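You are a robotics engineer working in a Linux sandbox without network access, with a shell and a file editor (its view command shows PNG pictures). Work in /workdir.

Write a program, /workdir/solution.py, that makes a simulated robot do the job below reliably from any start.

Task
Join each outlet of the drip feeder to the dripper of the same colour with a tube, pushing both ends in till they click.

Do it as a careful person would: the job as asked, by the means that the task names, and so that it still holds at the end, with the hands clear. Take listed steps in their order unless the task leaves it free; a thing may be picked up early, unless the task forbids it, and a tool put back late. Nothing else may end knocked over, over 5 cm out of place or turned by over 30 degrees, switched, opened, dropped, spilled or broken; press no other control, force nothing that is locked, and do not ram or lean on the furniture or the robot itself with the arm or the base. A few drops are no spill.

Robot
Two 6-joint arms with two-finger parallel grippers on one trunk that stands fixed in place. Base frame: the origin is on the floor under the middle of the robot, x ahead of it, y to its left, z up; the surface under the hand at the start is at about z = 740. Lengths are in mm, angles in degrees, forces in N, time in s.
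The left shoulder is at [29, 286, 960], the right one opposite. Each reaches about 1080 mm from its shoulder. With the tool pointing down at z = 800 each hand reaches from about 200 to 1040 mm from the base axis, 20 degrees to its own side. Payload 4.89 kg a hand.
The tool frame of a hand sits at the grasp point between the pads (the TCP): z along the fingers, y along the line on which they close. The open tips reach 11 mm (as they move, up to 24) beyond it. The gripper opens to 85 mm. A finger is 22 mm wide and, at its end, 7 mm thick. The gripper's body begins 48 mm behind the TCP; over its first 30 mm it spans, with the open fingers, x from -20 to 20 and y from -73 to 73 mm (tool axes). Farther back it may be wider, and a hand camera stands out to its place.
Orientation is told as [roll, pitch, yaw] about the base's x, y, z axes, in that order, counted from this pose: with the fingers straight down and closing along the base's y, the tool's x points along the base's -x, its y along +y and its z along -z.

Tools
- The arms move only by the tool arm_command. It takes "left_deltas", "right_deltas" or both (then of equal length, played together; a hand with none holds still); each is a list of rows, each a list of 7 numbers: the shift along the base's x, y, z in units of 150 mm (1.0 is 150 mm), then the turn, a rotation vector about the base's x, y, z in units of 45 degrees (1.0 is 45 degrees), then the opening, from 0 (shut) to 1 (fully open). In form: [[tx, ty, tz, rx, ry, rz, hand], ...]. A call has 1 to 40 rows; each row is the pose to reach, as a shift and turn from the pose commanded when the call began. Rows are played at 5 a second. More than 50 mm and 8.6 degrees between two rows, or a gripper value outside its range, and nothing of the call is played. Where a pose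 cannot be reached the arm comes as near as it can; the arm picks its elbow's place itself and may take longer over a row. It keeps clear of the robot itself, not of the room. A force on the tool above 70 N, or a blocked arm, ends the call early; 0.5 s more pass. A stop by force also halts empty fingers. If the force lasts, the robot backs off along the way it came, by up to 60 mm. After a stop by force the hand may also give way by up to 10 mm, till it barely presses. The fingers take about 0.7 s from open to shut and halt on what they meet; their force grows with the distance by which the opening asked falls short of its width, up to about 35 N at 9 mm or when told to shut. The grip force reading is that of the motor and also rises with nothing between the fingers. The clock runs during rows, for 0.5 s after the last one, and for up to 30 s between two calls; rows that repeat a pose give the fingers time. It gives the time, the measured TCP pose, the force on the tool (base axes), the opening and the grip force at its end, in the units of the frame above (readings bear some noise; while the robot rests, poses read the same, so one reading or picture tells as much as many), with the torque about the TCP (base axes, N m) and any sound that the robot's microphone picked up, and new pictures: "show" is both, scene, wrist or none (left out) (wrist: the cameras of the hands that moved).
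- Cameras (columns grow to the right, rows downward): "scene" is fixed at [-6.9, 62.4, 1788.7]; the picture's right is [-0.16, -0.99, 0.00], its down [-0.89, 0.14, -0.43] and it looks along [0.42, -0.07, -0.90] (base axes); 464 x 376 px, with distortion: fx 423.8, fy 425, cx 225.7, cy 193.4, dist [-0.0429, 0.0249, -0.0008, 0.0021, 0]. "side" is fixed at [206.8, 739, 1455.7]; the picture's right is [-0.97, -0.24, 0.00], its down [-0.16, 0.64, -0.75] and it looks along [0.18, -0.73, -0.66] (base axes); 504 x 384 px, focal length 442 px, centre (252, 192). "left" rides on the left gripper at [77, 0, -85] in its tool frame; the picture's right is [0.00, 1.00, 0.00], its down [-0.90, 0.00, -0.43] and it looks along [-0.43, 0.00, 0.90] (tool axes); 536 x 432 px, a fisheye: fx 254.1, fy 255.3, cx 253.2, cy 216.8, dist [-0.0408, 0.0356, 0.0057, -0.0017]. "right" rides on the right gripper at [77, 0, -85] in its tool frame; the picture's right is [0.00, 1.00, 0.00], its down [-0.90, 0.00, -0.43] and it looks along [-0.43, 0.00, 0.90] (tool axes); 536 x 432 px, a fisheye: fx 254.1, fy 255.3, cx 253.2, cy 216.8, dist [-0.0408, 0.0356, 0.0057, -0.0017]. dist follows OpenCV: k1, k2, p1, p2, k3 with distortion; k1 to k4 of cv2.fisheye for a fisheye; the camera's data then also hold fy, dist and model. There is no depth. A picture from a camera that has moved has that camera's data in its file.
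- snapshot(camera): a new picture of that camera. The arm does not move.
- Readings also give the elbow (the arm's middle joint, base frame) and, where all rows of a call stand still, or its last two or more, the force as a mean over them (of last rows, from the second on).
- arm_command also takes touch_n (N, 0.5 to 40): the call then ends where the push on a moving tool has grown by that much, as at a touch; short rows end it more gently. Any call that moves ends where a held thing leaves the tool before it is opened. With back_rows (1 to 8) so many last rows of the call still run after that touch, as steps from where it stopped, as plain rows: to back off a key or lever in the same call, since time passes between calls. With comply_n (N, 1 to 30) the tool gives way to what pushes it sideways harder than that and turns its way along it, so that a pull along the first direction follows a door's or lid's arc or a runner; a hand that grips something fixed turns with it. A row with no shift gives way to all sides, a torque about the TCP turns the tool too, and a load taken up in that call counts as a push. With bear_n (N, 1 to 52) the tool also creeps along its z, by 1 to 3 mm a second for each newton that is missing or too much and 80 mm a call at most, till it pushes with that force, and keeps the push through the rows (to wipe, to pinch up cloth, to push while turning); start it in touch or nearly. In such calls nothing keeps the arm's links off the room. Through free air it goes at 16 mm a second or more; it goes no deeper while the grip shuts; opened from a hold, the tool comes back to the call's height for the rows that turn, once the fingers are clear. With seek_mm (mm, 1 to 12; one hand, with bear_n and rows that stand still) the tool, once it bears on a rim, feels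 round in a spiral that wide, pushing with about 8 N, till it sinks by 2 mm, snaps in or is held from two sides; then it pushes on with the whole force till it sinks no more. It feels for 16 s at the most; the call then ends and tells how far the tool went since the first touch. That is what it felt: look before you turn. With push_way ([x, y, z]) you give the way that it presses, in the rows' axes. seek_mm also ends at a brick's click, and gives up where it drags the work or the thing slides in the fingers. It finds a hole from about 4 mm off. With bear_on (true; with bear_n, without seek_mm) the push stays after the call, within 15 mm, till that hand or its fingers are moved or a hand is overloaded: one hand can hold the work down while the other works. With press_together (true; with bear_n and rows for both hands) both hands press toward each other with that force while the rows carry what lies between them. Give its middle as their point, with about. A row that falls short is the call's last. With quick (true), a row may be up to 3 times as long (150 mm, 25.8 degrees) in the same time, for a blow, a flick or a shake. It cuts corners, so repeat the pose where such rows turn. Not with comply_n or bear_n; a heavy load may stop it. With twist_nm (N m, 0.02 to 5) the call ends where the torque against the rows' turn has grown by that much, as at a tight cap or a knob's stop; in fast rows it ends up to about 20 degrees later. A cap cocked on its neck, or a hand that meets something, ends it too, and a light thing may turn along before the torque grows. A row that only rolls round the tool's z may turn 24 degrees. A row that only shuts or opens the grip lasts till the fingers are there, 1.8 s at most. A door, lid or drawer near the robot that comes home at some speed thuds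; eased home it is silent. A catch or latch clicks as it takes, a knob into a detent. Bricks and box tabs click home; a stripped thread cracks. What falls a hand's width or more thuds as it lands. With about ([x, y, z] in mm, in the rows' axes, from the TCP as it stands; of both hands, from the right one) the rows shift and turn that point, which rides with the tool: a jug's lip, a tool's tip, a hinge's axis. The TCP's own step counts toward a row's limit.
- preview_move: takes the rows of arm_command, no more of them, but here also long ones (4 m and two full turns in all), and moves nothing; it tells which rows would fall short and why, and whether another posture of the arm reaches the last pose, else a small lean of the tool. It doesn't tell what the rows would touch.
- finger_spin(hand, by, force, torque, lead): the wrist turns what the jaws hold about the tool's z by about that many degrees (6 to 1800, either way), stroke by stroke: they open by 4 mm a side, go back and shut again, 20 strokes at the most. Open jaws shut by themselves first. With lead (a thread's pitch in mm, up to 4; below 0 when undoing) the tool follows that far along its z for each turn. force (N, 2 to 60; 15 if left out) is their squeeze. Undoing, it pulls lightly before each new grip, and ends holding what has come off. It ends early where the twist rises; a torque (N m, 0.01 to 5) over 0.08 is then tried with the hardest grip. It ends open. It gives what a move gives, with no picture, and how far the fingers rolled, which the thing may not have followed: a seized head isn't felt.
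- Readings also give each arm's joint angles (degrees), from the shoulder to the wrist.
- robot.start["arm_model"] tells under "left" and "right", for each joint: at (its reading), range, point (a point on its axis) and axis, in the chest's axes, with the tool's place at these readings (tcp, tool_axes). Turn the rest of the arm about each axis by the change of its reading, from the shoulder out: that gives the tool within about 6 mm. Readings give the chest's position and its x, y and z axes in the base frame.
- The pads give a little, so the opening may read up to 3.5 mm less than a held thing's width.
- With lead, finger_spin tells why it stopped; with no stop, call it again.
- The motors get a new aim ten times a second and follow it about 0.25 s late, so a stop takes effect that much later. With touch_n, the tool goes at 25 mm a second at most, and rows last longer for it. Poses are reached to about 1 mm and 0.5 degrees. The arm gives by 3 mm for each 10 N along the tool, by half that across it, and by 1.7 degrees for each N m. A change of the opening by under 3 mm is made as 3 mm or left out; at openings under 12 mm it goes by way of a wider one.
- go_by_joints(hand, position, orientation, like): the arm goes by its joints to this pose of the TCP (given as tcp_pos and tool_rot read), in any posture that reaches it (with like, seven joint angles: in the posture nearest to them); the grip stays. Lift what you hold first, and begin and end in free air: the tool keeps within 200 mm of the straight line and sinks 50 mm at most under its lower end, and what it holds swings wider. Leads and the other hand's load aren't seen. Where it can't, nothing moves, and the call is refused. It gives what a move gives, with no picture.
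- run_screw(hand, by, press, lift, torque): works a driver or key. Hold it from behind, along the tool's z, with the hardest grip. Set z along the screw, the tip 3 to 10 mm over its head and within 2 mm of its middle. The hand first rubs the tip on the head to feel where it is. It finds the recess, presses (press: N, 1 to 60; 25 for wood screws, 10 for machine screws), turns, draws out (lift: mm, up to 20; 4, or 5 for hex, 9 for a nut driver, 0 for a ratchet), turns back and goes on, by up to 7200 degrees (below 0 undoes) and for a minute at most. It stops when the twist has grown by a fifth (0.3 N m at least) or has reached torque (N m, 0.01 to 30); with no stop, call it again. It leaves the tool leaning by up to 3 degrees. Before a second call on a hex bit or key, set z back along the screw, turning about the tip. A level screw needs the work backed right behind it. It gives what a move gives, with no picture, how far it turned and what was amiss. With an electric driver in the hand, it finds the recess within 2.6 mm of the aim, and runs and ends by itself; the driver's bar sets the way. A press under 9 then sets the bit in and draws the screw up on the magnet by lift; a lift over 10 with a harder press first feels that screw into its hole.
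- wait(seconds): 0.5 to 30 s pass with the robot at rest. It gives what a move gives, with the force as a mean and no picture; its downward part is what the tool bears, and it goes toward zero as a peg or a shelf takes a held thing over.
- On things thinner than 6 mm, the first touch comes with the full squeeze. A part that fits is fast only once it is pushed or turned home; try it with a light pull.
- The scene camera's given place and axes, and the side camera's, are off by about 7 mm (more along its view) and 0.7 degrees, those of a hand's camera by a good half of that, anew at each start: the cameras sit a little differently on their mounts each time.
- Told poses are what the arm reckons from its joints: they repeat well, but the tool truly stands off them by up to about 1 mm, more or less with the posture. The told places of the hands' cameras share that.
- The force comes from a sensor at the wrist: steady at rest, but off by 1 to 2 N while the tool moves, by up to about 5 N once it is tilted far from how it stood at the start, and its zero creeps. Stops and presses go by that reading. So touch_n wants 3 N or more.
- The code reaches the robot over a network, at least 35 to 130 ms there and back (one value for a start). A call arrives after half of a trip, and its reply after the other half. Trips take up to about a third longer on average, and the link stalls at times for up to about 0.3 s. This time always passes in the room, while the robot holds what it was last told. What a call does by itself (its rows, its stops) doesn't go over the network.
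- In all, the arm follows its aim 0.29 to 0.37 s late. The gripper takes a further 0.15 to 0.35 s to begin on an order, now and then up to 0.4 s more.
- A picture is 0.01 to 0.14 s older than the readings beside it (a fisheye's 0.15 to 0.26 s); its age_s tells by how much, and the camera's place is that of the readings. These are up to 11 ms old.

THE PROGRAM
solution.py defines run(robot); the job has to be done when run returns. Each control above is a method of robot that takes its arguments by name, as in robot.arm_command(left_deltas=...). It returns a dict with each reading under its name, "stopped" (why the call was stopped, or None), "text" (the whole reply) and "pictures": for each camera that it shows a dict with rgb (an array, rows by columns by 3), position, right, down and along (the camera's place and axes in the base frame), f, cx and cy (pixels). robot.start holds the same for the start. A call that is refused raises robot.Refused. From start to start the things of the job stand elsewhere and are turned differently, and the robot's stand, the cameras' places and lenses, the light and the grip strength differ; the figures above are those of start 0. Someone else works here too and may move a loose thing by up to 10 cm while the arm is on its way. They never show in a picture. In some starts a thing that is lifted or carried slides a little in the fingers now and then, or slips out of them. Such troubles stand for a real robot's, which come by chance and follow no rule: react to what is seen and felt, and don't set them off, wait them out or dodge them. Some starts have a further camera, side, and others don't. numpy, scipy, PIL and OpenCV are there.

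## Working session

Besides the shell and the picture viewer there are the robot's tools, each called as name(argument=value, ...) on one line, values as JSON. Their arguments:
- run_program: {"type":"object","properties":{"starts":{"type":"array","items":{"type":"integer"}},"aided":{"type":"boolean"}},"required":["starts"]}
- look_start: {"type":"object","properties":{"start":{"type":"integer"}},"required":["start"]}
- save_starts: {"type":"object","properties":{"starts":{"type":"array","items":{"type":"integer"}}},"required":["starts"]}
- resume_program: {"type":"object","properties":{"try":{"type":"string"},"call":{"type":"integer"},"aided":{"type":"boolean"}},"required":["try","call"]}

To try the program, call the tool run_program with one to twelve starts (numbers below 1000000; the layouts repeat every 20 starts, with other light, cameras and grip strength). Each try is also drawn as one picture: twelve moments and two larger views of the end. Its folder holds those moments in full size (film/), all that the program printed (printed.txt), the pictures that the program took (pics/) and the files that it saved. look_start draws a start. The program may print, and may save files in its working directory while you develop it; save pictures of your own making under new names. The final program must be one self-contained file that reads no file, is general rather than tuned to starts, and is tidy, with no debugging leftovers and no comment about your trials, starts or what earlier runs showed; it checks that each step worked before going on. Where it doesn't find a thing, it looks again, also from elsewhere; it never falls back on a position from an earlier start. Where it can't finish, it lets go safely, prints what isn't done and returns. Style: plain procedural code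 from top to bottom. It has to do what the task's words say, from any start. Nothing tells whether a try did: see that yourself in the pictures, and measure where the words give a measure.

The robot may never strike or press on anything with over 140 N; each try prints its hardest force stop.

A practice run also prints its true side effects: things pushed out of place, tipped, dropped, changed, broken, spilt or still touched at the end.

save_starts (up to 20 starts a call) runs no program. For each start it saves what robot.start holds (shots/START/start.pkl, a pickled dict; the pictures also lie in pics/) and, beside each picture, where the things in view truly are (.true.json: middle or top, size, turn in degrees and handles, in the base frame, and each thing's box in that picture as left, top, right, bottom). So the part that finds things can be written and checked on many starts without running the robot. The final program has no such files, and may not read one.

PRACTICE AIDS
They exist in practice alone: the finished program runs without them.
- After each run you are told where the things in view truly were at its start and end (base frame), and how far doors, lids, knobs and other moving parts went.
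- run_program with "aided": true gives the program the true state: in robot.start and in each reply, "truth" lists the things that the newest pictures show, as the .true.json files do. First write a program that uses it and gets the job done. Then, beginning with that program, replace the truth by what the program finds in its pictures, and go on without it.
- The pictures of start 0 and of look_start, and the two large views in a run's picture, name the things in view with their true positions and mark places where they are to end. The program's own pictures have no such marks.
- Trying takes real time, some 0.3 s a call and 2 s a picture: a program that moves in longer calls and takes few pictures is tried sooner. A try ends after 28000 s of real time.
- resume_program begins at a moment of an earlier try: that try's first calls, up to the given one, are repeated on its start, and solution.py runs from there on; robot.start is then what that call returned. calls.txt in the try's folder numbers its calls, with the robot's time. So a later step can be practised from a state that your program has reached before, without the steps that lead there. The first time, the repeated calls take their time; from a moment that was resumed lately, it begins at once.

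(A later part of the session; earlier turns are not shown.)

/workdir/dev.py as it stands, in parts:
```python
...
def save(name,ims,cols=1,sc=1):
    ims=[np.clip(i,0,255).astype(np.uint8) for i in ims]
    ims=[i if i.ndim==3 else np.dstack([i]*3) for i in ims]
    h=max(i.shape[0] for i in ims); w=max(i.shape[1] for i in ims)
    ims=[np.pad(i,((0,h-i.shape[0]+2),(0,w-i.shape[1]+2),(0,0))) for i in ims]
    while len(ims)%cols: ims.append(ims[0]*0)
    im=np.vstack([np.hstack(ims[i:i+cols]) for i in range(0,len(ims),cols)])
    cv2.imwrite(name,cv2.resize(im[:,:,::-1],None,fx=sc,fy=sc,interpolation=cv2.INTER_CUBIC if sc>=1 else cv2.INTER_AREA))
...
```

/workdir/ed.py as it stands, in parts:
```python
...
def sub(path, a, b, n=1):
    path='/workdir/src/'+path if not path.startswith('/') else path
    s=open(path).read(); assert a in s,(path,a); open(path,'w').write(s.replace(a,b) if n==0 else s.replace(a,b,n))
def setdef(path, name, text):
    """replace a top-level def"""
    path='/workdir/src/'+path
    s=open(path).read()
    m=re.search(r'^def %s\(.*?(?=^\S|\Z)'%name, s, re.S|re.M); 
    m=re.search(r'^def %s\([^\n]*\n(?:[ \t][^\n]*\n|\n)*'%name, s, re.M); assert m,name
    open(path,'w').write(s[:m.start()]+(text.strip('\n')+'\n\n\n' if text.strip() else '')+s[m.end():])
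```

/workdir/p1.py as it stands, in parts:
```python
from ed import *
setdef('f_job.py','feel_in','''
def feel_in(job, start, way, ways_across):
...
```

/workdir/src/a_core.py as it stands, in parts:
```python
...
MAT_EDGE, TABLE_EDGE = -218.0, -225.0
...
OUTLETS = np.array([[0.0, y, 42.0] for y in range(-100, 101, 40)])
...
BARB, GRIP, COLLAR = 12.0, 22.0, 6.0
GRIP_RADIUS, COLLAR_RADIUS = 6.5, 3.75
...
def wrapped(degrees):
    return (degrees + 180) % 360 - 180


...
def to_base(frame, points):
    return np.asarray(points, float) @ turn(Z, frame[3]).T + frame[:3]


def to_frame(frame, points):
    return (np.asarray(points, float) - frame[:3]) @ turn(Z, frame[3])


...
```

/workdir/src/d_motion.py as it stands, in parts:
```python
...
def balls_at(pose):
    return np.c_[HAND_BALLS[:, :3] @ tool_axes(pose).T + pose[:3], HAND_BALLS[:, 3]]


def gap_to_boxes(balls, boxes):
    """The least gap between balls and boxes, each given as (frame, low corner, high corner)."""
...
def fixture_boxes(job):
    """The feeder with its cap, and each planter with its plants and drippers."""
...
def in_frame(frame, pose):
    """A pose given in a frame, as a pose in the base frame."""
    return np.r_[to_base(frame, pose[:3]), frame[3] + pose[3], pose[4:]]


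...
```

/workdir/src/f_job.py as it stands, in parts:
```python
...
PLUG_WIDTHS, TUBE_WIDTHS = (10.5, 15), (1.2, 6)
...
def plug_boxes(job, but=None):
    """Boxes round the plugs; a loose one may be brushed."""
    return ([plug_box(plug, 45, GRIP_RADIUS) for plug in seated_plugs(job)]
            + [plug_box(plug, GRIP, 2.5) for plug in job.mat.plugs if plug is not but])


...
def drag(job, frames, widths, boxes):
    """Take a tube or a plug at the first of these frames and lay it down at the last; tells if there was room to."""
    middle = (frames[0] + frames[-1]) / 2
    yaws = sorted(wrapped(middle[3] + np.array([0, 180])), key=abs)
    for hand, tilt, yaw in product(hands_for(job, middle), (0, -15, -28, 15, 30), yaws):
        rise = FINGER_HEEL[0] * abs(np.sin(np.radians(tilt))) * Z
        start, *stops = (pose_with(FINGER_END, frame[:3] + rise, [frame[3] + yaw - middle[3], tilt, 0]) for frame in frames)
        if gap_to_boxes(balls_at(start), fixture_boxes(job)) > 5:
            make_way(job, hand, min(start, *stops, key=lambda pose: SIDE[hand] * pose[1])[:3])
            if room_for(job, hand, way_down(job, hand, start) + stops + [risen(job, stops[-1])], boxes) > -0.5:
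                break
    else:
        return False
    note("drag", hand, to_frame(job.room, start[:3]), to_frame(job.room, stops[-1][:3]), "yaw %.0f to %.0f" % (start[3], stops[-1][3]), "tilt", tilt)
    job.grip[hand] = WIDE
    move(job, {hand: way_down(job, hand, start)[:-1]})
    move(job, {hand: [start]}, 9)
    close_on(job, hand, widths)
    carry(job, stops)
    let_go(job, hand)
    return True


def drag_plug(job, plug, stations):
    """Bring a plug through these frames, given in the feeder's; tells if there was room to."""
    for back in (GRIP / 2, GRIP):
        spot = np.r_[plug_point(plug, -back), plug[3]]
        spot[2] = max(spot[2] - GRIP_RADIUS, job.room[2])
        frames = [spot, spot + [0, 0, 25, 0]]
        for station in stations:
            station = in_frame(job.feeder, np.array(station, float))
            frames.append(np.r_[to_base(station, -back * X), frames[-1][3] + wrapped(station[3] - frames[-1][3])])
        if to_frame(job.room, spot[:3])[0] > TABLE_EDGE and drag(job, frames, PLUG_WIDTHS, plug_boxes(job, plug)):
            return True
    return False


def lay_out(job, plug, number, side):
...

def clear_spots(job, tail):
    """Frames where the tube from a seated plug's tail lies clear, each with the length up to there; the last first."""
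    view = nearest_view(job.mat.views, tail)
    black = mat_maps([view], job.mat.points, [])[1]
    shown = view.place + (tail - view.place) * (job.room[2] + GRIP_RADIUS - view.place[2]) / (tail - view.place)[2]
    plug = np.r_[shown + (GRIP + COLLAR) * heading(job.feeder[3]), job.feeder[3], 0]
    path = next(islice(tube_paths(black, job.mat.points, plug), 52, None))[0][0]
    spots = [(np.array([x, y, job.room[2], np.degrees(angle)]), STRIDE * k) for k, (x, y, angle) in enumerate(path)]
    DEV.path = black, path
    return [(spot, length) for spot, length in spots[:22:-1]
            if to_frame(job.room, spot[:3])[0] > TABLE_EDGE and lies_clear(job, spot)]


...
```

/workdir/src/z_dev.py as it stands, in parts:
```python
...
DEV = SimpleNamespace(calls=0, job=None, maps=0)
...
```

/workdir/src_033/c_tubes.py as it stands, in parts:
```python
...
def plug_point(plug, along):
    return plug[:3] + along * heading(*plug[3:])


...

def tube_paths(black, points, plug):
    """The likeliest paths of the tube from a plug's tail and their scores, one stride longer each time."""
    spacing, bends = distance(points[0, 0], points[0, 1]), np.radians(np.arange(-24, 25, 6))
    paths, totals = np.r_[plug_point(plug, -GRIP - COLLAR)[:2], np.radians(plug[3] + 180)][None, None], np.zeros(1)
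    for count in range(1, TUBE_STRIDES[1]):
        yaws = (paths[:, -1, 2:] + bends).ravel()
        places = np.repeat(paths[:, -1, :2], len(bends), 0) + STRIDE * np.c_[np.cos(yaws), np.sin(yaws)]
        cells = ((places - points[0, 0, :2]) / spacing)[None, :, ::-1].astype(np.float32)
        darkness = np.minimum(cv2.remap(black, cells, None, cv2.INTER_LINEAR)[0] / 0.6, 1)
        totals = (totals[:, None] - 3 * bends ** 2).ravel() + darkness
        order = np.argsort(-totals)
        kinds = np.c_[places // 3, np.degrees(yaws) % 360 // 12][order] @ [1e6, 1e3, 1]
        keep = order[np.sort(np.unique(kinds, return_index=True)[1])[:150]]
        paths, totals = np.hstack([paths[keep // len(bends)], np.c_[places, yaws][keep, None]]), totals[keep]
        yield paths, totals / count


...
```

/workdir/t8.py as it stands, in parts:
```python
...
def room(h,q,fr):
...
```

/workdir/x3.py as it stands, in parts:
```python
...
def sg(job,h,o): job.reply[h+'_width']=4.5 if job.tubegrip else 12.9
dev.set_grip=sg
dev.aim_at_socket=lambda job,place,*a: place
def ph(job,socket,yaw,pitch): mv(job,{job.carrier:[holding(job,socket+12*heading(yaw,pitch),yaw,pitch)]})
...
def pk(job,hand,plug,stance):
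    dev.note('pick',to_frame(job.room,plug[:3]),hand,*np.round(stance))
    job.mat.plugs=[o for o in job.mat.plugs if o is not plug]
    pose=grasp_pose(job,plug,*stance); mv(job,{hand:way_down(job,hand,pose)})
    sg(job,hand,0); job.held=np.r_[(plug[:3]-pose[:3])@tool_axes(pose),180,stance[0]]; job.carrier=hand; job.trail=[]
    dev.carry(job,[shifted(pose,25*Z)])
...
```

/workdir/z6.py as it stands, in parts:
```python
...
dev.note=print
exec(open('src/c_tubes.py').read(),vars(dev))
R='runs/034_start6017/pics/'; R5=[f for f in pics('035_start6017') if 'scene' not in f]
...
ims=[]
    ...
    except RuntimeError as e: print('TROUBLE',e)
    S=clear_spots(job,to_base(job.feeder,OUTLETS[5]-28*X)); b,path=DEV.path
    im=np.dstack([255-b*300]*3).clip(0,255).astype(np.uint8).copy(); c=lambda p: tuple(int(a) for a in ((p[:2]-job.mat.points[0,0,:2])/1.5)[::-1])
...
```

View /workdir/v/a.png

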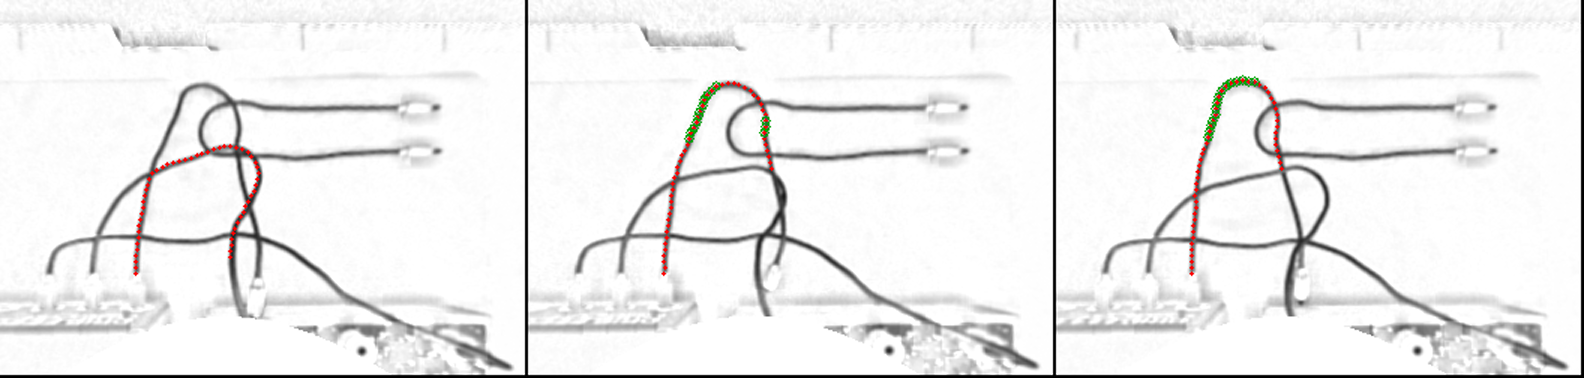

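```bash
cd /workdir; python3 - <<'E'
from ed import *
sub('c_tubes.py','''def tube_paths(black, points, plug):
    """The likeliest paths of the tube from a plug's tail and their scores, one stride longer each time."""''','''def tube_paths(black, points, plug, kept=150):
    """The likeliest paths of the tube from a plug's tail and their scores, one stride longer each time.

    With only a few paths kept, they go straight on where two tubes cross.
    """''')
sub('c_tubes.py','[1])[:150]]','[1])[:kept]]')
sub('f_job.py','tube_paths(black, job.mat.points, plug), 52','tube_paths(black, job.mat.points, plug, KEPT), 52')
sub('f_job.py','def clear_spots','KEPT=6\ndef clear_spots')
setdef('f_job.py','drag_plug','''
def drag_plug(job, plug, stations):
    """Bring a plug through these frames, given in the feeder's, by its grip or just behind it; tells if there was room to."""
    for back, widths in ((GRIP / 2, PLUG_WIDTHS), (GRIP, PLUG_WIDTHS), (2 * GRIP, TUBE_WIDTHS)):
        spot = np.r_[plug_point(plug, -back), plug[3]]
        spot[2] = max(spot[2] - GRIP_RADIUS, job.room[2])
        frames = [spot, spot + [0, 0, 25, 0]]
        for station in stations:
            station = in_frame(job.feeder, np.array(station, float))
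            frames.append(np.r_[to_base(station, -back * X), frames[-1][3] + wrapped(station[3] - frames[-1][3])])
        if to_frame(job.room, spot[:3])[0] > TABLE_EDGE and drag(job, frames, widths, plug_boxes(job, plug)):
            return True
    return False
''')
sub('f_job.py','if gap_to_boxes(balls_at(start), fixture_boxes(job)) > 5:','if gap_to_boxes(balls_at(start), fixture_boxes(job) + boxes) > 6:')
s=open('z6.py').read()
s=s.replace("exec(open('src/c_tubes.py').read(),vars(dev))","exec(open('src/c_tubes.py').read(),vars(dev))")
s=s[:s.index("    S=clear_spots")]+'''    for K in (3,6,12):
      dev.KEPT=K
      S=clear_spots(job,to_base(job.feeder,OUTLETS[5]-28*X)); b,path=DEV.path
      im=np.dstack([255-b*300]*3).clip(0,255).astype(np.uint8).copy(); c=lambda p: tuple(int(a) for a in ((p[:2]-job.mat.points[0,0,:2])/1.5)[::-1])
      for p in path: cv2.circle(im,c(p),1,(255,0,0),-1)
      for s,l in S: cv2.circle(im,c(s),3,(0,160,0),1)
      ims.append(im[:250,330:680])
save('v/a.png',ims,3,1.2)
'''
open('z6.py','w').write(s)
E
OMP_NUM_THREADS=1 python3 z6.py 2>&1 | tail -30
```

```text
  space 0.73
stray [2.5, 203.6, 57.4, 354.2, -19.3] [ 6.46 16.45]
haul [-166.3   194.78    0.  ] -6.000000000000054 276.0
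drag left [-166.3   194.78   24.  ] [-163.79  281.06   26.  ] yaw -5 to 96 tilt 0
  grip 4.5 [0 0 0]
  space 0.80
stray [-15.5, 194.4, 17.3, -16.7, -48.6] [18.38 18.13]
haul [-164.51  193.54    0.  ] -6.000000000000005 282.0
drag left [-164.51  193.54   24.  ] [-166.74  284.99   26.  ] yaw -5 to 96 tilt 0
  grip 4.5 [0 0 0]
  space 0.74
stray [-6.5, 197.8, 23.5, -0.7, -33.1] [15.86  5.7 ]
haul [-216.03  155.5     0.  ] 77.99999999999996 222.0
drag left [-216.03  155.5    24.  ] [-137.22  245.63   26.  ] yaw 79 to 96 tilt 0
  grip 4.5 [0 0 0]
```

View /workdir/v/a.png

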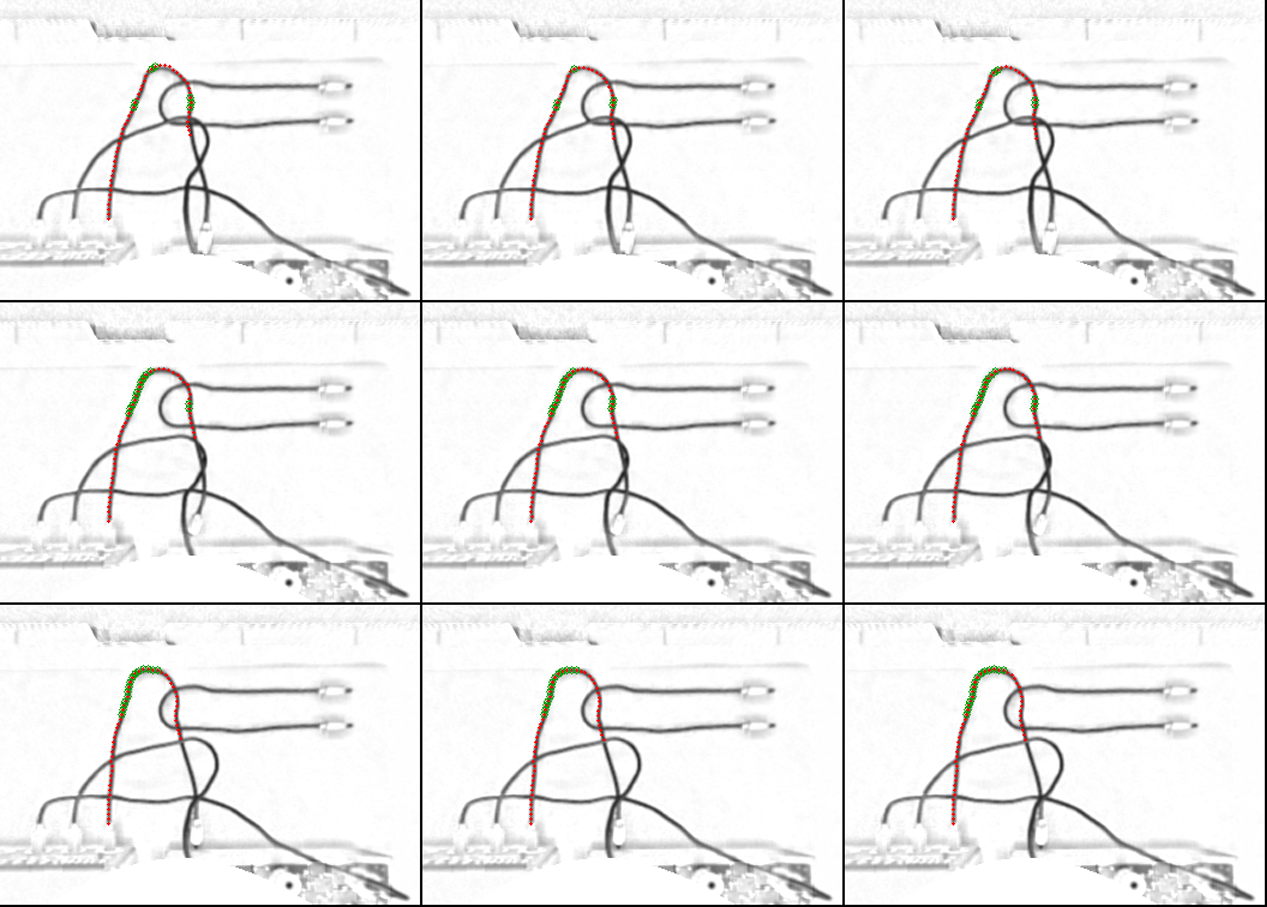

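```bash
cd /workdir; python3 - <<'E'
from ed import *
sub('f_job.py','plug, KEPT), 52','plug, 8), 52')
sub('f_job.py','KEPT=6\n','')
s=open('x3.py').read()
s=s.replace("job.carrier=hand; job.trail=[]","job.carrier=hand; job.trail=[]; job.widths=PLUG_WIDTHS")
s=s.replace("dev.set_grip=sg","dev.set_grip=sg\ndev.holds=lambda *a: True")
open('x3.py','w').write(s)
E
./build.sh; nproc; export OMP_NUM_THREADS=1; for k in 0 1 2 3; do NEAR=1 python3 x3.py $(seq $((k*5)) $((k*5+4))) > v/x3_$k.txt 2>&1 & done; wait; cut -c1-420 v/x3_?.txt; cat resume.txt
```

```text
1532 solution.py
2
0 ok 45s d2 52.5/12 swing 130 | d0 52.5/12 swing 240 | drag right [-148, -56, 24] [-90, -389, 26] -89 to 81 tilt 0 | pick [-115, -423, 6] right 32.0 0.0 -109.0 | d4 -15.0/16 swing 130 | drag right [-190, -197, 24] [-165, -56, 26] -89 to -89 tilt 0 | drag right [-171, 46, 24] [-90, -389, 26] -102 to 81 tilt 0 | pick [-115, -397, 6] right 32.0 0.0 -109.0 | d3 -30.0/13 swing 240 | d1 30.0/14 swing 240 | drag right [-143
1 ok 43s d2 52.5/12 swing 130 | d0 52.5/12 swing 240 | drag right [-148, -56, 24] [-90, -389, 26] -94 to 76 tilt 0 | pick [-115, -423, 6] right 32.0 0.0 -114.0 | d4 -22.5/14 swing 130 | drag right [-190, -197, 24] [-165, -56, 26] 86 to 86 tilt 0 | drag right [-171, 46, 24] [-90, -389, 26] -107 to 76 tilt 0 | pick [-115, -397, 6] right 32.0 0.0 -114.0 | d3 -37.5/10 swing 240 | d1 30.0/10 swing 240 | drag right [-143, 
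2 ok 40s d2 52.5/12 swing 130 | d0 52.5/12 swing 240 | drag right [-148, -56, 24] [-90, -389, 26] -92 to 78 tilt 0 | pick [-115, -423, 6] right 32.0 0.0 -112.0 | d4 -22.5/15 swing 130 | drag right [-190, -197, 24] [-165, -56, 26] 88 to 88 tilt 0 | drag right [-171, 46, 24] [-90, -389, 26] -105 to 78 tilt 0 | pick [-115, -397, 6] right 32.0 0.0 -112.0 | d3 -37.5/8 swing 240 | d1 30.0/11 swing 240 | drag right [-143, 2
3 ok 51s d2 52.5/12 swing 130 | d0 52.5/12 swing 240 | drag right [-148, -56, 24] [-90, -389, 26] -90 to 80 tilt 0 | pick [-115, -423, 6] right 32.0 -5.0 -110.0 | d4 -37.5/12 swing 130 | drag right [-190, -191, 26] [-165, -50, 28] 90 to 90 tilt -15 | drag right [-171, 46, 24] [-90, -389, 26] -103 to 80 tilt 0 | pick [-115, -397, 6] right 36.0 0.0 -110.0 | d3 -30.0/13 swing 240 | d1 30.0/13 swing 240 | drag right [-14
4 ok 40s d2 52.5/12 swing 130 | d0 52.5/12 swing 240 | drag right [-148, -56, 24] [-90, -389, 26] -87 to 83 tilt 0 | pick [-115, -423, 6] right 32.0 0.0 -107.0 | d4 -30.0/14 swing 130 | drag right [-190, -197, 24] [-165, -56, 26] -87 to -87 tilt 0 | drag right [-171, 46, 24] [-90, -389, 26] -100 to 83 tilt 0 | pick [-115, -397, 6] right 32.0 0.0 -107.0 | d3 -30.0/10 swing 240 | d1 37.5/10 swing 240 | drag right [-143
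5 ok 44s d2 52.5/12 swing 130 | d0 52.5/12 swing 240 | drag right [-148, -56, 24] [-90, -389, 26] -86 to 84 tilt 0 | pick [-115, -423, 6] right 32.0 0.0 -106.0 | d4 -15.0/15 swing 130 | drag right [-190, -197, 24] [-165, -56, 26] -86 to -86 tilt 0 | drag right [-171, 46, 24] [-90, -389, 26] -99 to 84 tilt 0 | pick [-115, -397, 6] right 32.0 0.0 -106.0 | d3 -30.0/10 swing 240 | d1 37.5/10 swing 240 | drag right [-143,
6 ok 43s d2 52.5/11 swing 130 | d0 52.5/11 swing 240 | drag right [-148, -56, 24] [-90, -389, 26] -96 to 74 tilt 0 | pick [-115, -423, 6] right 32.0 0.0 -116.0 | d4 -22.5/15 swing 130 | drag right [-190, -197, 24] [-165, -56, 26] 84 to 84 tilt 0 | drag right [-171, 46, 24] [-90, -389, 26] -109 to 74 tilt 0 | pick [-115, -397, 6] right 32.0 0.0 -116.0 | d3 -37.5/12 swing 240 | d1 30.0/8 swing 240 | drag right [-143, 2
7 ok 42s d2 52.5/12 swing 130 | d0 52.5/12 swing 240 | drag right [-148, -56, 24] [-90, -389, 26] -92 to 78 tilt 0 | pick [-115, -423, 6] right 32.0 0.0 -112.0 | d4 -22.5/15 swing 130 | drag right [-190, -197, 24] [-165, -56, 26] 88 to 88 tilt 0 | drag right [-171, 46, 24] [-90, -389, 26] -105 to 78 tilt 0 | pick [-115, -397, 6] right 32.0 0.0 -112.0 | d3 -37.5/8 swing 240 | d1 30.0/12 swing 240 | drag right [-143, 2
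8 ok 47s d2 52.5/12 swing 130 | d0 52.5/12 swing 240 | drag right [-148, -56, 24] [-90, -389, 26] -93 to 77 tilt 0 | pick [-115, -423, 6] right 32.0 0.0 -113.0 | d4 -15.0/16 swing 130 | drag right [-190, -197, 24] [-165, -56, 26] 87 to 87 tilt 0 | drag right [-171, 46, 24] [-90, -389, 26] -106 to 77 tilt 0 | pick [-115, -397, 6] right 32.0 0.0 -113.0 | d3 -37.5/10 swing 240 | d1 30.0/10 swing 240 | drag right [-143, 
9 ok 41s d2 52.5/12 swing 130 | d0 52.5/12 swing 240 | drag right [-148, -56, 24] [-90, -389, 26] -92 to 78 tilt 0 | pick [-115, -423, 6] right 32.0 0.0 -112.0 | d4 -22.5/15 swing 130 | drag right [-190, -197, 24] [-165, -56, 26] 88 to 88 tilt 0 | drag right [-171, 46, 24] [-90, -389, 26] -105 to 78 tilt 0 | pick [-115, -397, 6] right 32.0 0.0 -112.0 | d3 -37.5/8 swing 240 | d1 30.0/12 swing 240 | drag right [-143, 2
10 ok 46s d2 52.5/12 swing 130 | d0 52.5/12 swing 240 | drag right [-148, -56, 24] [-90, -389, 26] -86 to 84 tilt 0 | pick [-115, -423, 6] right 32.0 0.0 -106.0 | d4 -22.5/14 swing 130 | drag right [-190, -191, 26] [-165, -50, 28] 94 to 94 tilt -15 | drag right [-171, 46, 24] [-90, -389, 26] -99 to 84 tilt 0 | pick [-115, -397, 6] right 32.0 0.0 -106.0 | d3 -30.0/10 swing 240 | d1 37.5/10 swing 240 | drag right [-143
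11 ok 42s d2 52.5/12 swing 130 | d0 52.5/12 swing 240 | drag right [-148, -56, 24] [-90, -389, 26] -94 to 76 tilt 0 | pick [-115, -423, 6] right 32.0 0.0 -114.0 | d4 -22.5/12 swing 130 | drag right [-190, -197, 24] [-165, -56, 26] 86 to 86 tilt 0 | drag right [-171, 46, 24] [-90, -389, 26] -107 to 76 tilt 0 | pick [-115, -397, 6] right 32.0 0.0 -114.0 | d3 -37.5/10 swing 240 | d1 30.0/10 swing 240 | drag right [-143,
12 ok 42s d2 52.5/12 swing 130 | d0 52.5/12 swing 240 | drag right [-148, -56, 24] [-90, -389, 26] -92 to 78 tilt 0 | pick [-115, -423, 6] right 32.0 0.0 -112.0 | d4 -22.5/9 swing 130 | drag right [-190, -197, 24] [-165, -56, 26] 88 to 88 tilt 0 | drag right [-171, 46, 24] [-90, -389, 26] -105 to 78 tilt 0 | pick [-115, -397, 6] right 32.0 0.0 -112.0 | d3 -37.5/8 swing 240 | d1 30.0/12 swing 240 | drag right [-143, 2
13 ok 44s d2 52.5/12 swing 130 | d0 52.5/12 swing 240 | drag right [-148, -56, 24] [-90, -389, 26] -87 to 83 tilt 0 | pick [-115, -423, 6] right 32.0 0.0 -107.0 | d4 -30.0/14 swing 130 | drag right [-190, -197, 24] [-165, -56, 26] -87 to -87 tilt 0 | drag right [-171, 46, 24] [-90, -389, 26] -100 to 83 tilt 0 | pick [-115, -397, 6] right 32.0 0.0 -107.0 | d3 -30.0/10 swing 240 | d1 37.5/9 swing 240 | drag right [-143
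14 ok 42s d2 52.5/12 swing 130 | d0 52.5/12 swing 240 | drag right [-148, -56, 24] [-90, -389, 26] -89 to 81 tilt 0 | pick [-115, -423, 6] right 32.0 0.0 -109.0 | d4 -15.0/16 swing 130 | drag right [-190, -191, 26] [-165, -50, 28] 91 to 91 tilt -15 | drag right [-171, 46, 24] [-90, -389, 26] -102 to 81 tilt 0 | pick [-115, -397, 6] right 32.0 0.0 -109.0 | d3 -30.0/13 swing 240 | d1 30.0/14 swing 240 | drag right [-14
15 ok 44s d2 52.5/12 swing 130 | d0 52.5/12 swing 240 | drag right [-148, -56, 24] [-90, -389, 26] -90 to 80 tilt 0 | pick [-115, -423, 6] right 32.0 0.0 -110.0 | d4 -30.0/14 swing 130 | drag right [-190, -197, 24] [-165, -56, 26] 90 to 90 tilt 0 | drag right [-171, 46, 24] [-90, -389, 26] -103 to 80 tilt 0 | pick [-115, -397, 6] right 32.0 0.0 -110.0 | d3 -30.0/14 swing 240 | d1 30.0/13 swing 240 | drag right [-143,
16 ok 48s d2 52.5/12 swing 130 | d0 52.5/12 swing 240 | drag right [-148, -56, 24] [-90, -389, 26] -90 to 80 tilt 0 | pick [-115, -423, 6] right 32.0 -5.0 -110.0 | d4 -30.0/13 swing 130 | drag right [-190, -191, 26] [-165, -50, 28] 90 to 90 tilt -15 | drag right [-171, 46, 24] [-90, -389, 26] -103 to 80 tilt 0 | pick [-115, -397, 6] right 36.0 0.0 -110.0 | d3 -30.0/13 swing 240 | d1 30.0/14 swing 240 | drag right [-1
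17 ok 47s d2 52.5/12 swing 130 | d0 52.5/12 swing 240 | drag right [-148, -56, 24] [-90, -389, 26] -89 to 81 tilt 0 | pick [-115, -423, 6] right 36.0 0.0 -109.0 | d4 -22.5/14 swing 130 | drag right [-190, -191, 26] [-165, -50, 28] 91 to 91 tilt -15 | drag right [-171, 46, 24] [-90, -389, 26] -102 to 81 tilt 0 | pick [-115, -397, 6] right 32.0 0.0 -109.0 | d3 -30.0/13 swing 240 | d1 30.0/14 swing 240 | drag right [-14
18 ok 44s d2 52.5/12 swing 130 | d0 52.5/12 swing 240 | drag right [-148, -56, 24] [-90, -389, 26] -90 to 80 tilt 0 | pick [-115, -423, 6] right 32.0 0.0 -110.0 | d4 -22.5/15 swing 130 | drag right [-190, -197, 24] [-165, -56, 26] 90 to 90 tilt 0 | drag right [-171, 46, 24] [-90, -389, 26] -103 to 80 tilt 0 | pick [-115, -397, 6] right 32.0 0.0 -110.0 | d3 -30.0/14 swing 240 | d1 30.0/14 swing 240 | drag right [-143,
19 ok 38s d2 52.5/12 swing 130 | d0 52.5/12 swing 240 | drag right [-148, -56, 24] [-90, -389, 26] -88 to 82 tilt 0 | pick [-115, -423, 6] right 32.0 0.0 -108.0 | d4 -22.5/15 swing 130 | drag right [-190, -197, 24] [-165, -56, 26] -88 to -88 tilt 0 | drag right [-171, 46, 24] [-90, -389, 26] -101 to 82 tilt 0 | pick [-115, -397, 6] right 32.0 0.0 -108.0 | d3 -30.0/12 swing 240 | d1 37.5/8 swing 240 | drag right [-143
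/workdir/runs/032_start6017/
```

resume_program(try="032_start6017", call=490)

```text
start 6017: the program ran to its end; ended at 1059 s after 349 calls; force stops 0; side effects: none; picture: runs/036_start6017/film.png
truly, at the start (base frame, mm): drip tube middle [280.0, 180.0, 752.0]; tube end middle [257.0, 304.0, 755.0], turned 41.0 degrees; tube end middle [301.0, 305.0, 755.0], turned 33.0 degrees; drip tube middle [283.0, -105.0, 752.0]; tube end middle [260.0, 19.0, 755.0], turned 41.0 degrees; tube end middle [304.0, 20.0, 755.0], turned 33.0 degrees; drip tube middle [286.0, -390.0, 752.0]; tube end middle [263.0, -266.0, 755.0], turned 41.0 degrees; tube end middle [307.0, -265.0, 755.0], turned 33.0 degrees; drip tube middle [368.0, 181.0, 752.0]; tube end middle [345.0, 305.0, 755.0], turned 41.0 degrees; tube end middle [389.0, 306.0, 755.0], turned 33.0 degrees; drip tube middle [371.0, -104.0, 752.0]; tube end middle [348.0, 20.0, 755.0], turned 41.0 degrees; tube end middle [392.0, 21.0, 755.0], turned 33.0 degrees; drip tube middle [374.0, -389.0, 752.0]
truly, at the end (base frame, mm): drip tube middle [242.0, 217.0, 695.0]; tube end middle [371.0, 311.0, 755.0], turned 137.0 degrees; tube end middle [239.0, 212.0, 516.0], turned 109.0 degrees; drip tube middle [387.0, 91.0, 815.0]; tube end middle [479.0, 136.0, 840.0], turned -118.0 degrees; tube end middle [442.0, -9.0, 791.0], turned 97.0 degrees; drip tube middle [397.0, -217.0, 826.0]; tube end middle [483.0, -274.0, 840.0], turned 155.0 degrees; tube end middle [443.0, -129.0, 791.0], turned 89.0 degrees; drip tube middle [310.0, 139.0, 768.0]; tube end middle [360.0, 319.0, 758.0], turned -92.0 degrees; tube end middle [441.0, 31.0, 791.0], turned 107.0 degrees; drip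 tube middle [415.0, 129.0, 825.0]; tube end middle [477.0, 295.0, 839.0], turned -125.0 degrees; tube end middle [442.0, -49.0, 791.0], turned 83.0 degrees; drip tube middle [406.0, -277.0, 812.0]
r_force: 0.0
right_joint angles: [51.0, 47.3, 0.0, 89.1, 156.6, 67.6, -45.4]
right_elbow: [251.1, -173.1, 1248.0]
right hand out of reach, approached as far as the arm can: row 1 (row 1: the arm would meet the other arm; short by 40.0 mm and 0.0 degrees)
right joints allow a turn about the tool's z of: [0.0, -130.0]
chest position: [-0.0, -0.0, 960.0]
chest axes: [[1.0, 0.0, 0.0], [0.0, 1.0, 0.0], [0.0, 0.0, 1.0]]
Trouble: an arm fell short of its goal
.................................................................................................................................................................................................................................................................................................................................................................................................................................................................................................................................................................................................................................................................................................................................................................................................................................................................................................................................................................................................................................................................................................................................................................................................................................................................................................................................................................................................................................................................................................................................................................................................................................................................................................................................................................................................................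...............................................................................................................................................................................................................................................................
 1059 filled [0, 1, 3, 4, 5, 6, 8, 9, 10]
```

```bash
cd /workdir; grep -v "push \|^left\|^right_\|^chest" runs/036_start6017/printed.txt | cut -c1-260 | head -150; ls runs/036_start6017 runs/036_start6017/pics | tr '\n' ' '
```

```text
  586 restored /workdir/runs/032_start6017/state_435.pkl
  588 over 1 tubes sure -0.04 []
  592 over 1 tubes sure -0.04 []
  598 over 1 tubes sure 0.50 [[10.7, 208.7, 6.5, -7.3, -0.0]]
  603 over 1 tubes sure -0.07 []
  603   space 0.72
  603 stray [2.5, 203.6, 57.6, 354.3, -18.2] [ 6.5 16.5]
  609 drag left [-19.8 205.8  80.8] [-88.  377.3  28.3] yaw -5 to 101 tilt 30
  616   grip 4.4 [ 1.2 -1.2  1.1]
Trouble: the fingers did not get hold of what they reached for
  625 over 1 tubes sure 0.50 [[7.0, 198.6, 6.5, 5.3, -0.0]]
  629 over 1 tubes sure -0.06 []
  635 over 1 tubes sure 0.50 [[0.2, 201.7, 6.5, -2.5, -0.0]]
  639 over 1 tubes sure 0.50 [[6.6, 195.5, 6.5, 18.2, 0.0]]
  639   space 0.67
  639 stray [-5.3, 200.0, 22.5, -0.9, -34.2] [15.2  5. ]
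  645 haul [-215.7  147.4    0. ] 89.99999999999996 210.0
  645 drag left [-215.7  147.4   24. ] [-131.3  237.8   26. ] yaw -89 to -84 tilt 0
  655   grip 4.4 [1.  0.2 1.4]
  679 checkpoint call 494
  686 over 1 tubes sure -0.06 []
  690 over 1 tubes sure -0.04 []
  696 over 1 tubes sure 0.50 [[-9.6, 200.1, 6.5, 131.6, -0.0]]
  701 over 1 tubes sure -0.08 []
  701   space 0.43
  701 stray [1.6, 189.0, 5.7, -24.2, -62.2] [14.  13.8]
  706 haul [-188.9  290.3    0. ] 89.9999999999999 318.0
  706 drag left [-188.9  284.1   26. ] [-183.9  302.4   28. ] yaw -89 to -84 tilt -15
  716   grip 4.1 [ 0.  -0.2  1. ]
  748 checkpoint call 523
  754 over 0 tubes sure -0.50 [[13.0, 196.1, 6.5, -8.7, -0.0], [-142.2, 390.5, 6.5, 67.6, -0.0]]
  758 over 0 tubes sure -0.50 [[-142.1, 391.5, 6.5, 67.2, 0.0], [-7.6, 203.1, 6.5, 183.8, 0.0]]
  763 over 0 tubes sure -0.50 [[4.7, 201.3, 6.5, -12.7, -0.0], [-142.5, 390.6, 6.5, 68.8, -0.0]]
  768 over 0 tubes sure -0.50 [[-142.2, 390.6, 6.5, 67.6, -0.0], [13.8, 192.9, 6.5, 7.9, -0.0]]
  768   space 0.80
  768 stray [-2.4, 200.3, 23.9, -7.4, -44.4] [17.3 17. ]
  773 drag left [-24.2 203.1  58.8] [-87.1 372.2  28. ] yaw -7 to 101 tilt 15
  780   grip 7.1 [0.8 0.4 0.7]
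Trouble: the fingers did not get hold of what they reached for
  789 over 0 tubes sure -1.06 [[-142.3, 390.4, 6.5, 67.6, -0.0]]
  793 over 0 tubes sure -1.04 [[-142.5, 391.3, 6.5, 67.7, 0.0]]
  798 over 0 tubes sure -0.50 [[10.8, 216.5, 6.5, -14.0, -0.0], [-142.6, 390.7, 6.5, 68.7, -0.0]]
  802 over 0 tubes sure -1.06 [[-142.4, 390.2, 6.5, 67.4, -0.0]]
  802   space 0.75
  802 stray [-142.1, 388.0, 14.6, 62.1, 30.4] [18.2 17.9]
  813 drag right [-149.4  374.1   28.5] [-89. 383.  28.] yaw 63 to 101 tilt 15
  822   grip 12.9 [-0.3 -0.1 -0.4]
  845 checkpoint call 586
  854 over 0 tubes sure -1.04 [[-77.7, 396.3, 6.5, 52.9, 0.0]]
  857 over 0 tubes sure -1.02 [[-77.3, 396.7, 6.5, 53.2, -0.0]]
  862 over 0 tubes sure -0.50 [[10.7, 217.0, 6.5, -13.1, -0.0], [-77.9, 396.3, 6.5, 54.2, -0.0]]
  868 over 0 tubes sure -1.04 [[-77.7, 396.0, 6.5, 53.3, -0.0]]
  868   space 0.71
  868 stray [2.8, 210.5, 57.6, -10.6, -18.1] [16.4  6. ]
  874 drag right [-19.2 214.6  80.8] [-88.  377.3  28.3] yaw -10 to 101 tilt 30
  882   grip 12.9 [-1.3  0.9 -1.4]
Trouble: a move was stopped: stopped in row 15 (right hand): the force on the tool changed by as much as was asked; the commanded pose now lies on the row's line, as far along as the tool got
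  912 short t: 912.1
Trouble: an arm fell short of its goal
  917 short t: 916.7
right hand out of reach, approached as far as the arm can: row 1 (row 1: the arm would meet the other arm; short by 39.0 mm and 0.0 degrees)
right joints allow a turn about the tool's z of: [220.0, -130.0]
Trouble: an arm fell short of its goal
  921 short t: 921.1
right hand out of reach, approached as far as the arm can: row 1 (row 1: the arm would meet the other arm; short by 39.0 mm and 0.0 degrees)
right joints allow a turn about the tool's z of: [220.0, -130.0]
Trouble: an arm fell short of its goal
  926 short t: 925.6
right hand out of reach, approached as far as the arm can: row 1 (row 1: the arm would meet the other arm; short by 40.0 mm and 0.0 degrees)
right joints allow a turn about the tool's z of: [220.0, -130.0]
Trouble: an arm fell short of its goal
  930 short t: 930.0
right hand out of reach, approached as far as the arm can: row 1 (row 1: the arm would meet the other arm; short by 40.0 mm and 0.0 degrees)
right joints allow a turn about the tool's z of: [0.0, -130.0]
Trouble: an arm fell short of its goal
  934 short t: 934.4
right hand out of reach, approached as far as the arm can: row 1 (row 1: the arm would meet the other arm; short by 40.0 mm and 0.0 degrees)
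right joints allow a turn about the tool's z of: [0.0, -130.0]
Trouble: an arm fell short of its goal
  939 short t: 938.8
right hand out of reach, approached as far as the arm can: row 1 (row 1: the arm would meet the other arm; short by 40.0 mm and 0.0 degrees)
right joints allow a turn about the tool's z of: [0.0, -130.0]
Trouble: an arm fell short of its goal
  943 short t: 943.3
right hand out of reach, approached as far as the arm can: row 1 (row 1: the arm would meet the other arm; short by 40.0 mm and 0.0 degrees)
right joints allow a turn about the tool's z of: [0.0, -130.0]
Trouble: an arm fell short of its goal
  948 short t: 947.7
right hand out of reach, approached as far as the arm can: row 1 (row 1: the arm would meet the other arm; short by 40.0 mm and 0.0 degrees)
right joints allow a turn about the tool's z of: [0.0, -130.0]
Trouble: an arm fell short of its goal
  952 short t: 952.2
right hand out of reach, approached as far as the arm can: row 1 (row 1: the arm would meet the other arm; short by 40.0 mm and 0.0 degrees)
right joints allow a turn about the tool's z of: [0.0, -130.0]
Trouble: an arm fell short of its goal
  957 short t: 956.6
right hand out of reach, approached as far as the arm can: row 1 (row 1: the arm would meet the other arm; short by 40.0 mm and 0.0 degrees)
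right joints allow a turn about the tool's z of: [0.0, -130.0]
Trouble: an arm fell short of its goal
  961 short t: 961.3
right hand out of reach, approached as far as the arm can: row 1 (row 1: the arm would meet the other arm; short by 40.0 mm and 0.0 degrees)
right joints allow a turn about the tool's z of: [0.0, -130.0]
Trouble: an arm fell short of its goal
  966 short t: 965.7
right hand out of reach, approached as far as the arm can: row 1 (row 1: the arm would meet the other arm; short by 40.0 mm and 0.0 degrees)
right joints allow a turn about the tool's z of: [0.0, -130.0]
Trouble: an arm fell short of its goal
  970 short t: 970.1
right hand out of reach, approached as far as the arm can: row 1 (row 1: the arm would meet the other arm; short by 40.0 mm and 0.0 degrees)
right joints allow a turn about the tool's z of: [0.0, -130.0]
Trouble: an arm fell short of its goal
  974 short t: 974.5
right hand out of reach, approached as far as the arm can: row 1 (row 1: the arm would meet the other arm; short by 40.0 mm and 0.0 degrees)
right joints allow a turn about the tool's z of: [0.0, -130.0]
Trouble: an arm fell short of its goal
  979 short t: 979.0
right hand out of reach, approached as far as the arm can: row 1 (row 1: the arm would meet the other arm; short by 40.0 mm and 0.0 degrees)
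right joints allow a turn about the tool's z of: [0.0, -130.0]
Trouble: an arm fell short of its goal
  984 short t: 983.5
right hand out of reach, approached as far as the arm can: row 1 (row 1: the arm would meet the other arm; short by 40.0 mm and 0.0 degrees)
right joints allow a turn about the tool's z of: [0.0, -130.0]
Trouble: an arm fell short of its goal
  988 short t: 987.9
right hand out of reach, approached as far as the arm can: row 1 (row 1: the arm would meet the other arm; short by 40.0 mm and 0.0 degrees)
right joints allow a turn about the tool's z of: [0.0, -130.0]
Trouble: an arm fell short of its goal
  992 short t: 992.3
right hand out of reach, approached as far as the arm can: row 1 (row 1: the arm would meet the other arm; short by 40.0 mm and 0.0 degrees)
right joints allow a turn about the tool's z of: [0.0, -130.0]
Trouble: an arm fell short of its goal
  997 short t: 996.7
right hand out of reach, approached as far as the arm can: row 1 (row 1: the arm would meet the other arm; short by 40.0 mm and 0.0 degrees)
right joints allow a turn about the tool's z of: [0.0, -130.0]
Trouble: an arm fell short of its goal
 1001 short t: 1001.1
right hand out of reach, approached as far as the arm can: row 1 (row 1: the arm would meet the other arm; short by 40.0 mm and 0.0 degrees)
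right joints allow a turn about the tool's z of: [0.0, -130.0]
Trouble: an arm fell short of its goal
 1006 short t: 1005.6
right hand out of reach, approached as far as the arm can: row 1 (row 1: the arm would meet the other arm; short by 40.0 mm and 0.0 degrees)
right joints allow a turn about the tool's z of: [0.0, -130.0]
Trouble: an arm fell short of its goal
 1010 short t: 1010.1
right hand out of reach, approached as far as the arm can: row 1 (row 1: the arm would meet the other arm; short by 40.0 mm and 0.0 degrees)
right joints allow a turn about the tool's z of: [0.0, -130.0]
Trouble: an arm fell short of its goal
 1014 short t: 1014.5
right hand out of reach, approached as far as the arm can: row 1 (row 1: the arm would meet the other arm; short by 40.0 mm and 0.0 degrees)
right joints allow a turn about the tool's z of: [0.0, -130.0]
runs/036_start6017: calls.txt film film.png map_0587.png map_0592.png map_0597.png map_0603.png map_0625.png map_0629.png map_0634.png map_0639.png map_0685.png map_0690.png map_0695.png map_0700.png map_0754.png map_0757.png map_0763.png map_0768.png map_0789.png map_0793.png map_0797.png map_0801.png map_0853.png map_0857.png map_0862.png map_0867.png pics printed.txt solution.py state_494.pkl state_523.pkl state_586.pkl  runs/036_start6017/pics: 541_left.json 541_left.png 543_right.json 543_right.png 546_left.json 546_left.png 548_right.json 548_right.png 551_left.json 551_left.png 553_right.json 553_right.png 556_left.json 556_left.png 558_right.json 558_right.png 559_scene.json 559_scene.png 572_left.json 572_left.png 574_right.json 574_right.png 577_left.json 577_left.png 579_right.json 579_right.png 582_left.json 582_left.png 584_right.json 584_right.png 588_left.json 588_left.png 590_right.json 590_right.png 591_scene.json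 591_scene.png 603_left.json 603_left.png 605_right.json 605_right.png 608_left.json 608_left.png 610_right.json 610_right.png 613_left.json 613_left.png 615_right.json 615_right.png 618_left.json 618_left.png 620_right.json 620_right.png 621_scene.json 621_scene.png 633_left.json 633_left.png 635_right.json 635_right.png 638_left.json 638_left.png 640_right.json 640_right.png 643_left.json 643_left.png 645_right.json 645_right.png 648_left.json 648_left.png 650_right.json 650_right.png 651_scene.json 651_scene.png 666_left.json 666_left.png 668_right.json 668_right.png 671_left.json 671_left.png 673_right.json 673_right.png 676_left.json 676_left.png 678_right.json 678_right.png 681_left.json 681_left.png 683_right.json 683_right.png 684_scene.json 684_scene.png 698_left.json 698_left.png 700_right.json 700_right.png 703_left.json 703_left.png 705_right.json 705_right.png 708_left.json 708_left.png 710_right.json 710_right.png 713_left.json 713_left.png 715_right.json 715_right.png 716_scene.json 716_scene.png 
```

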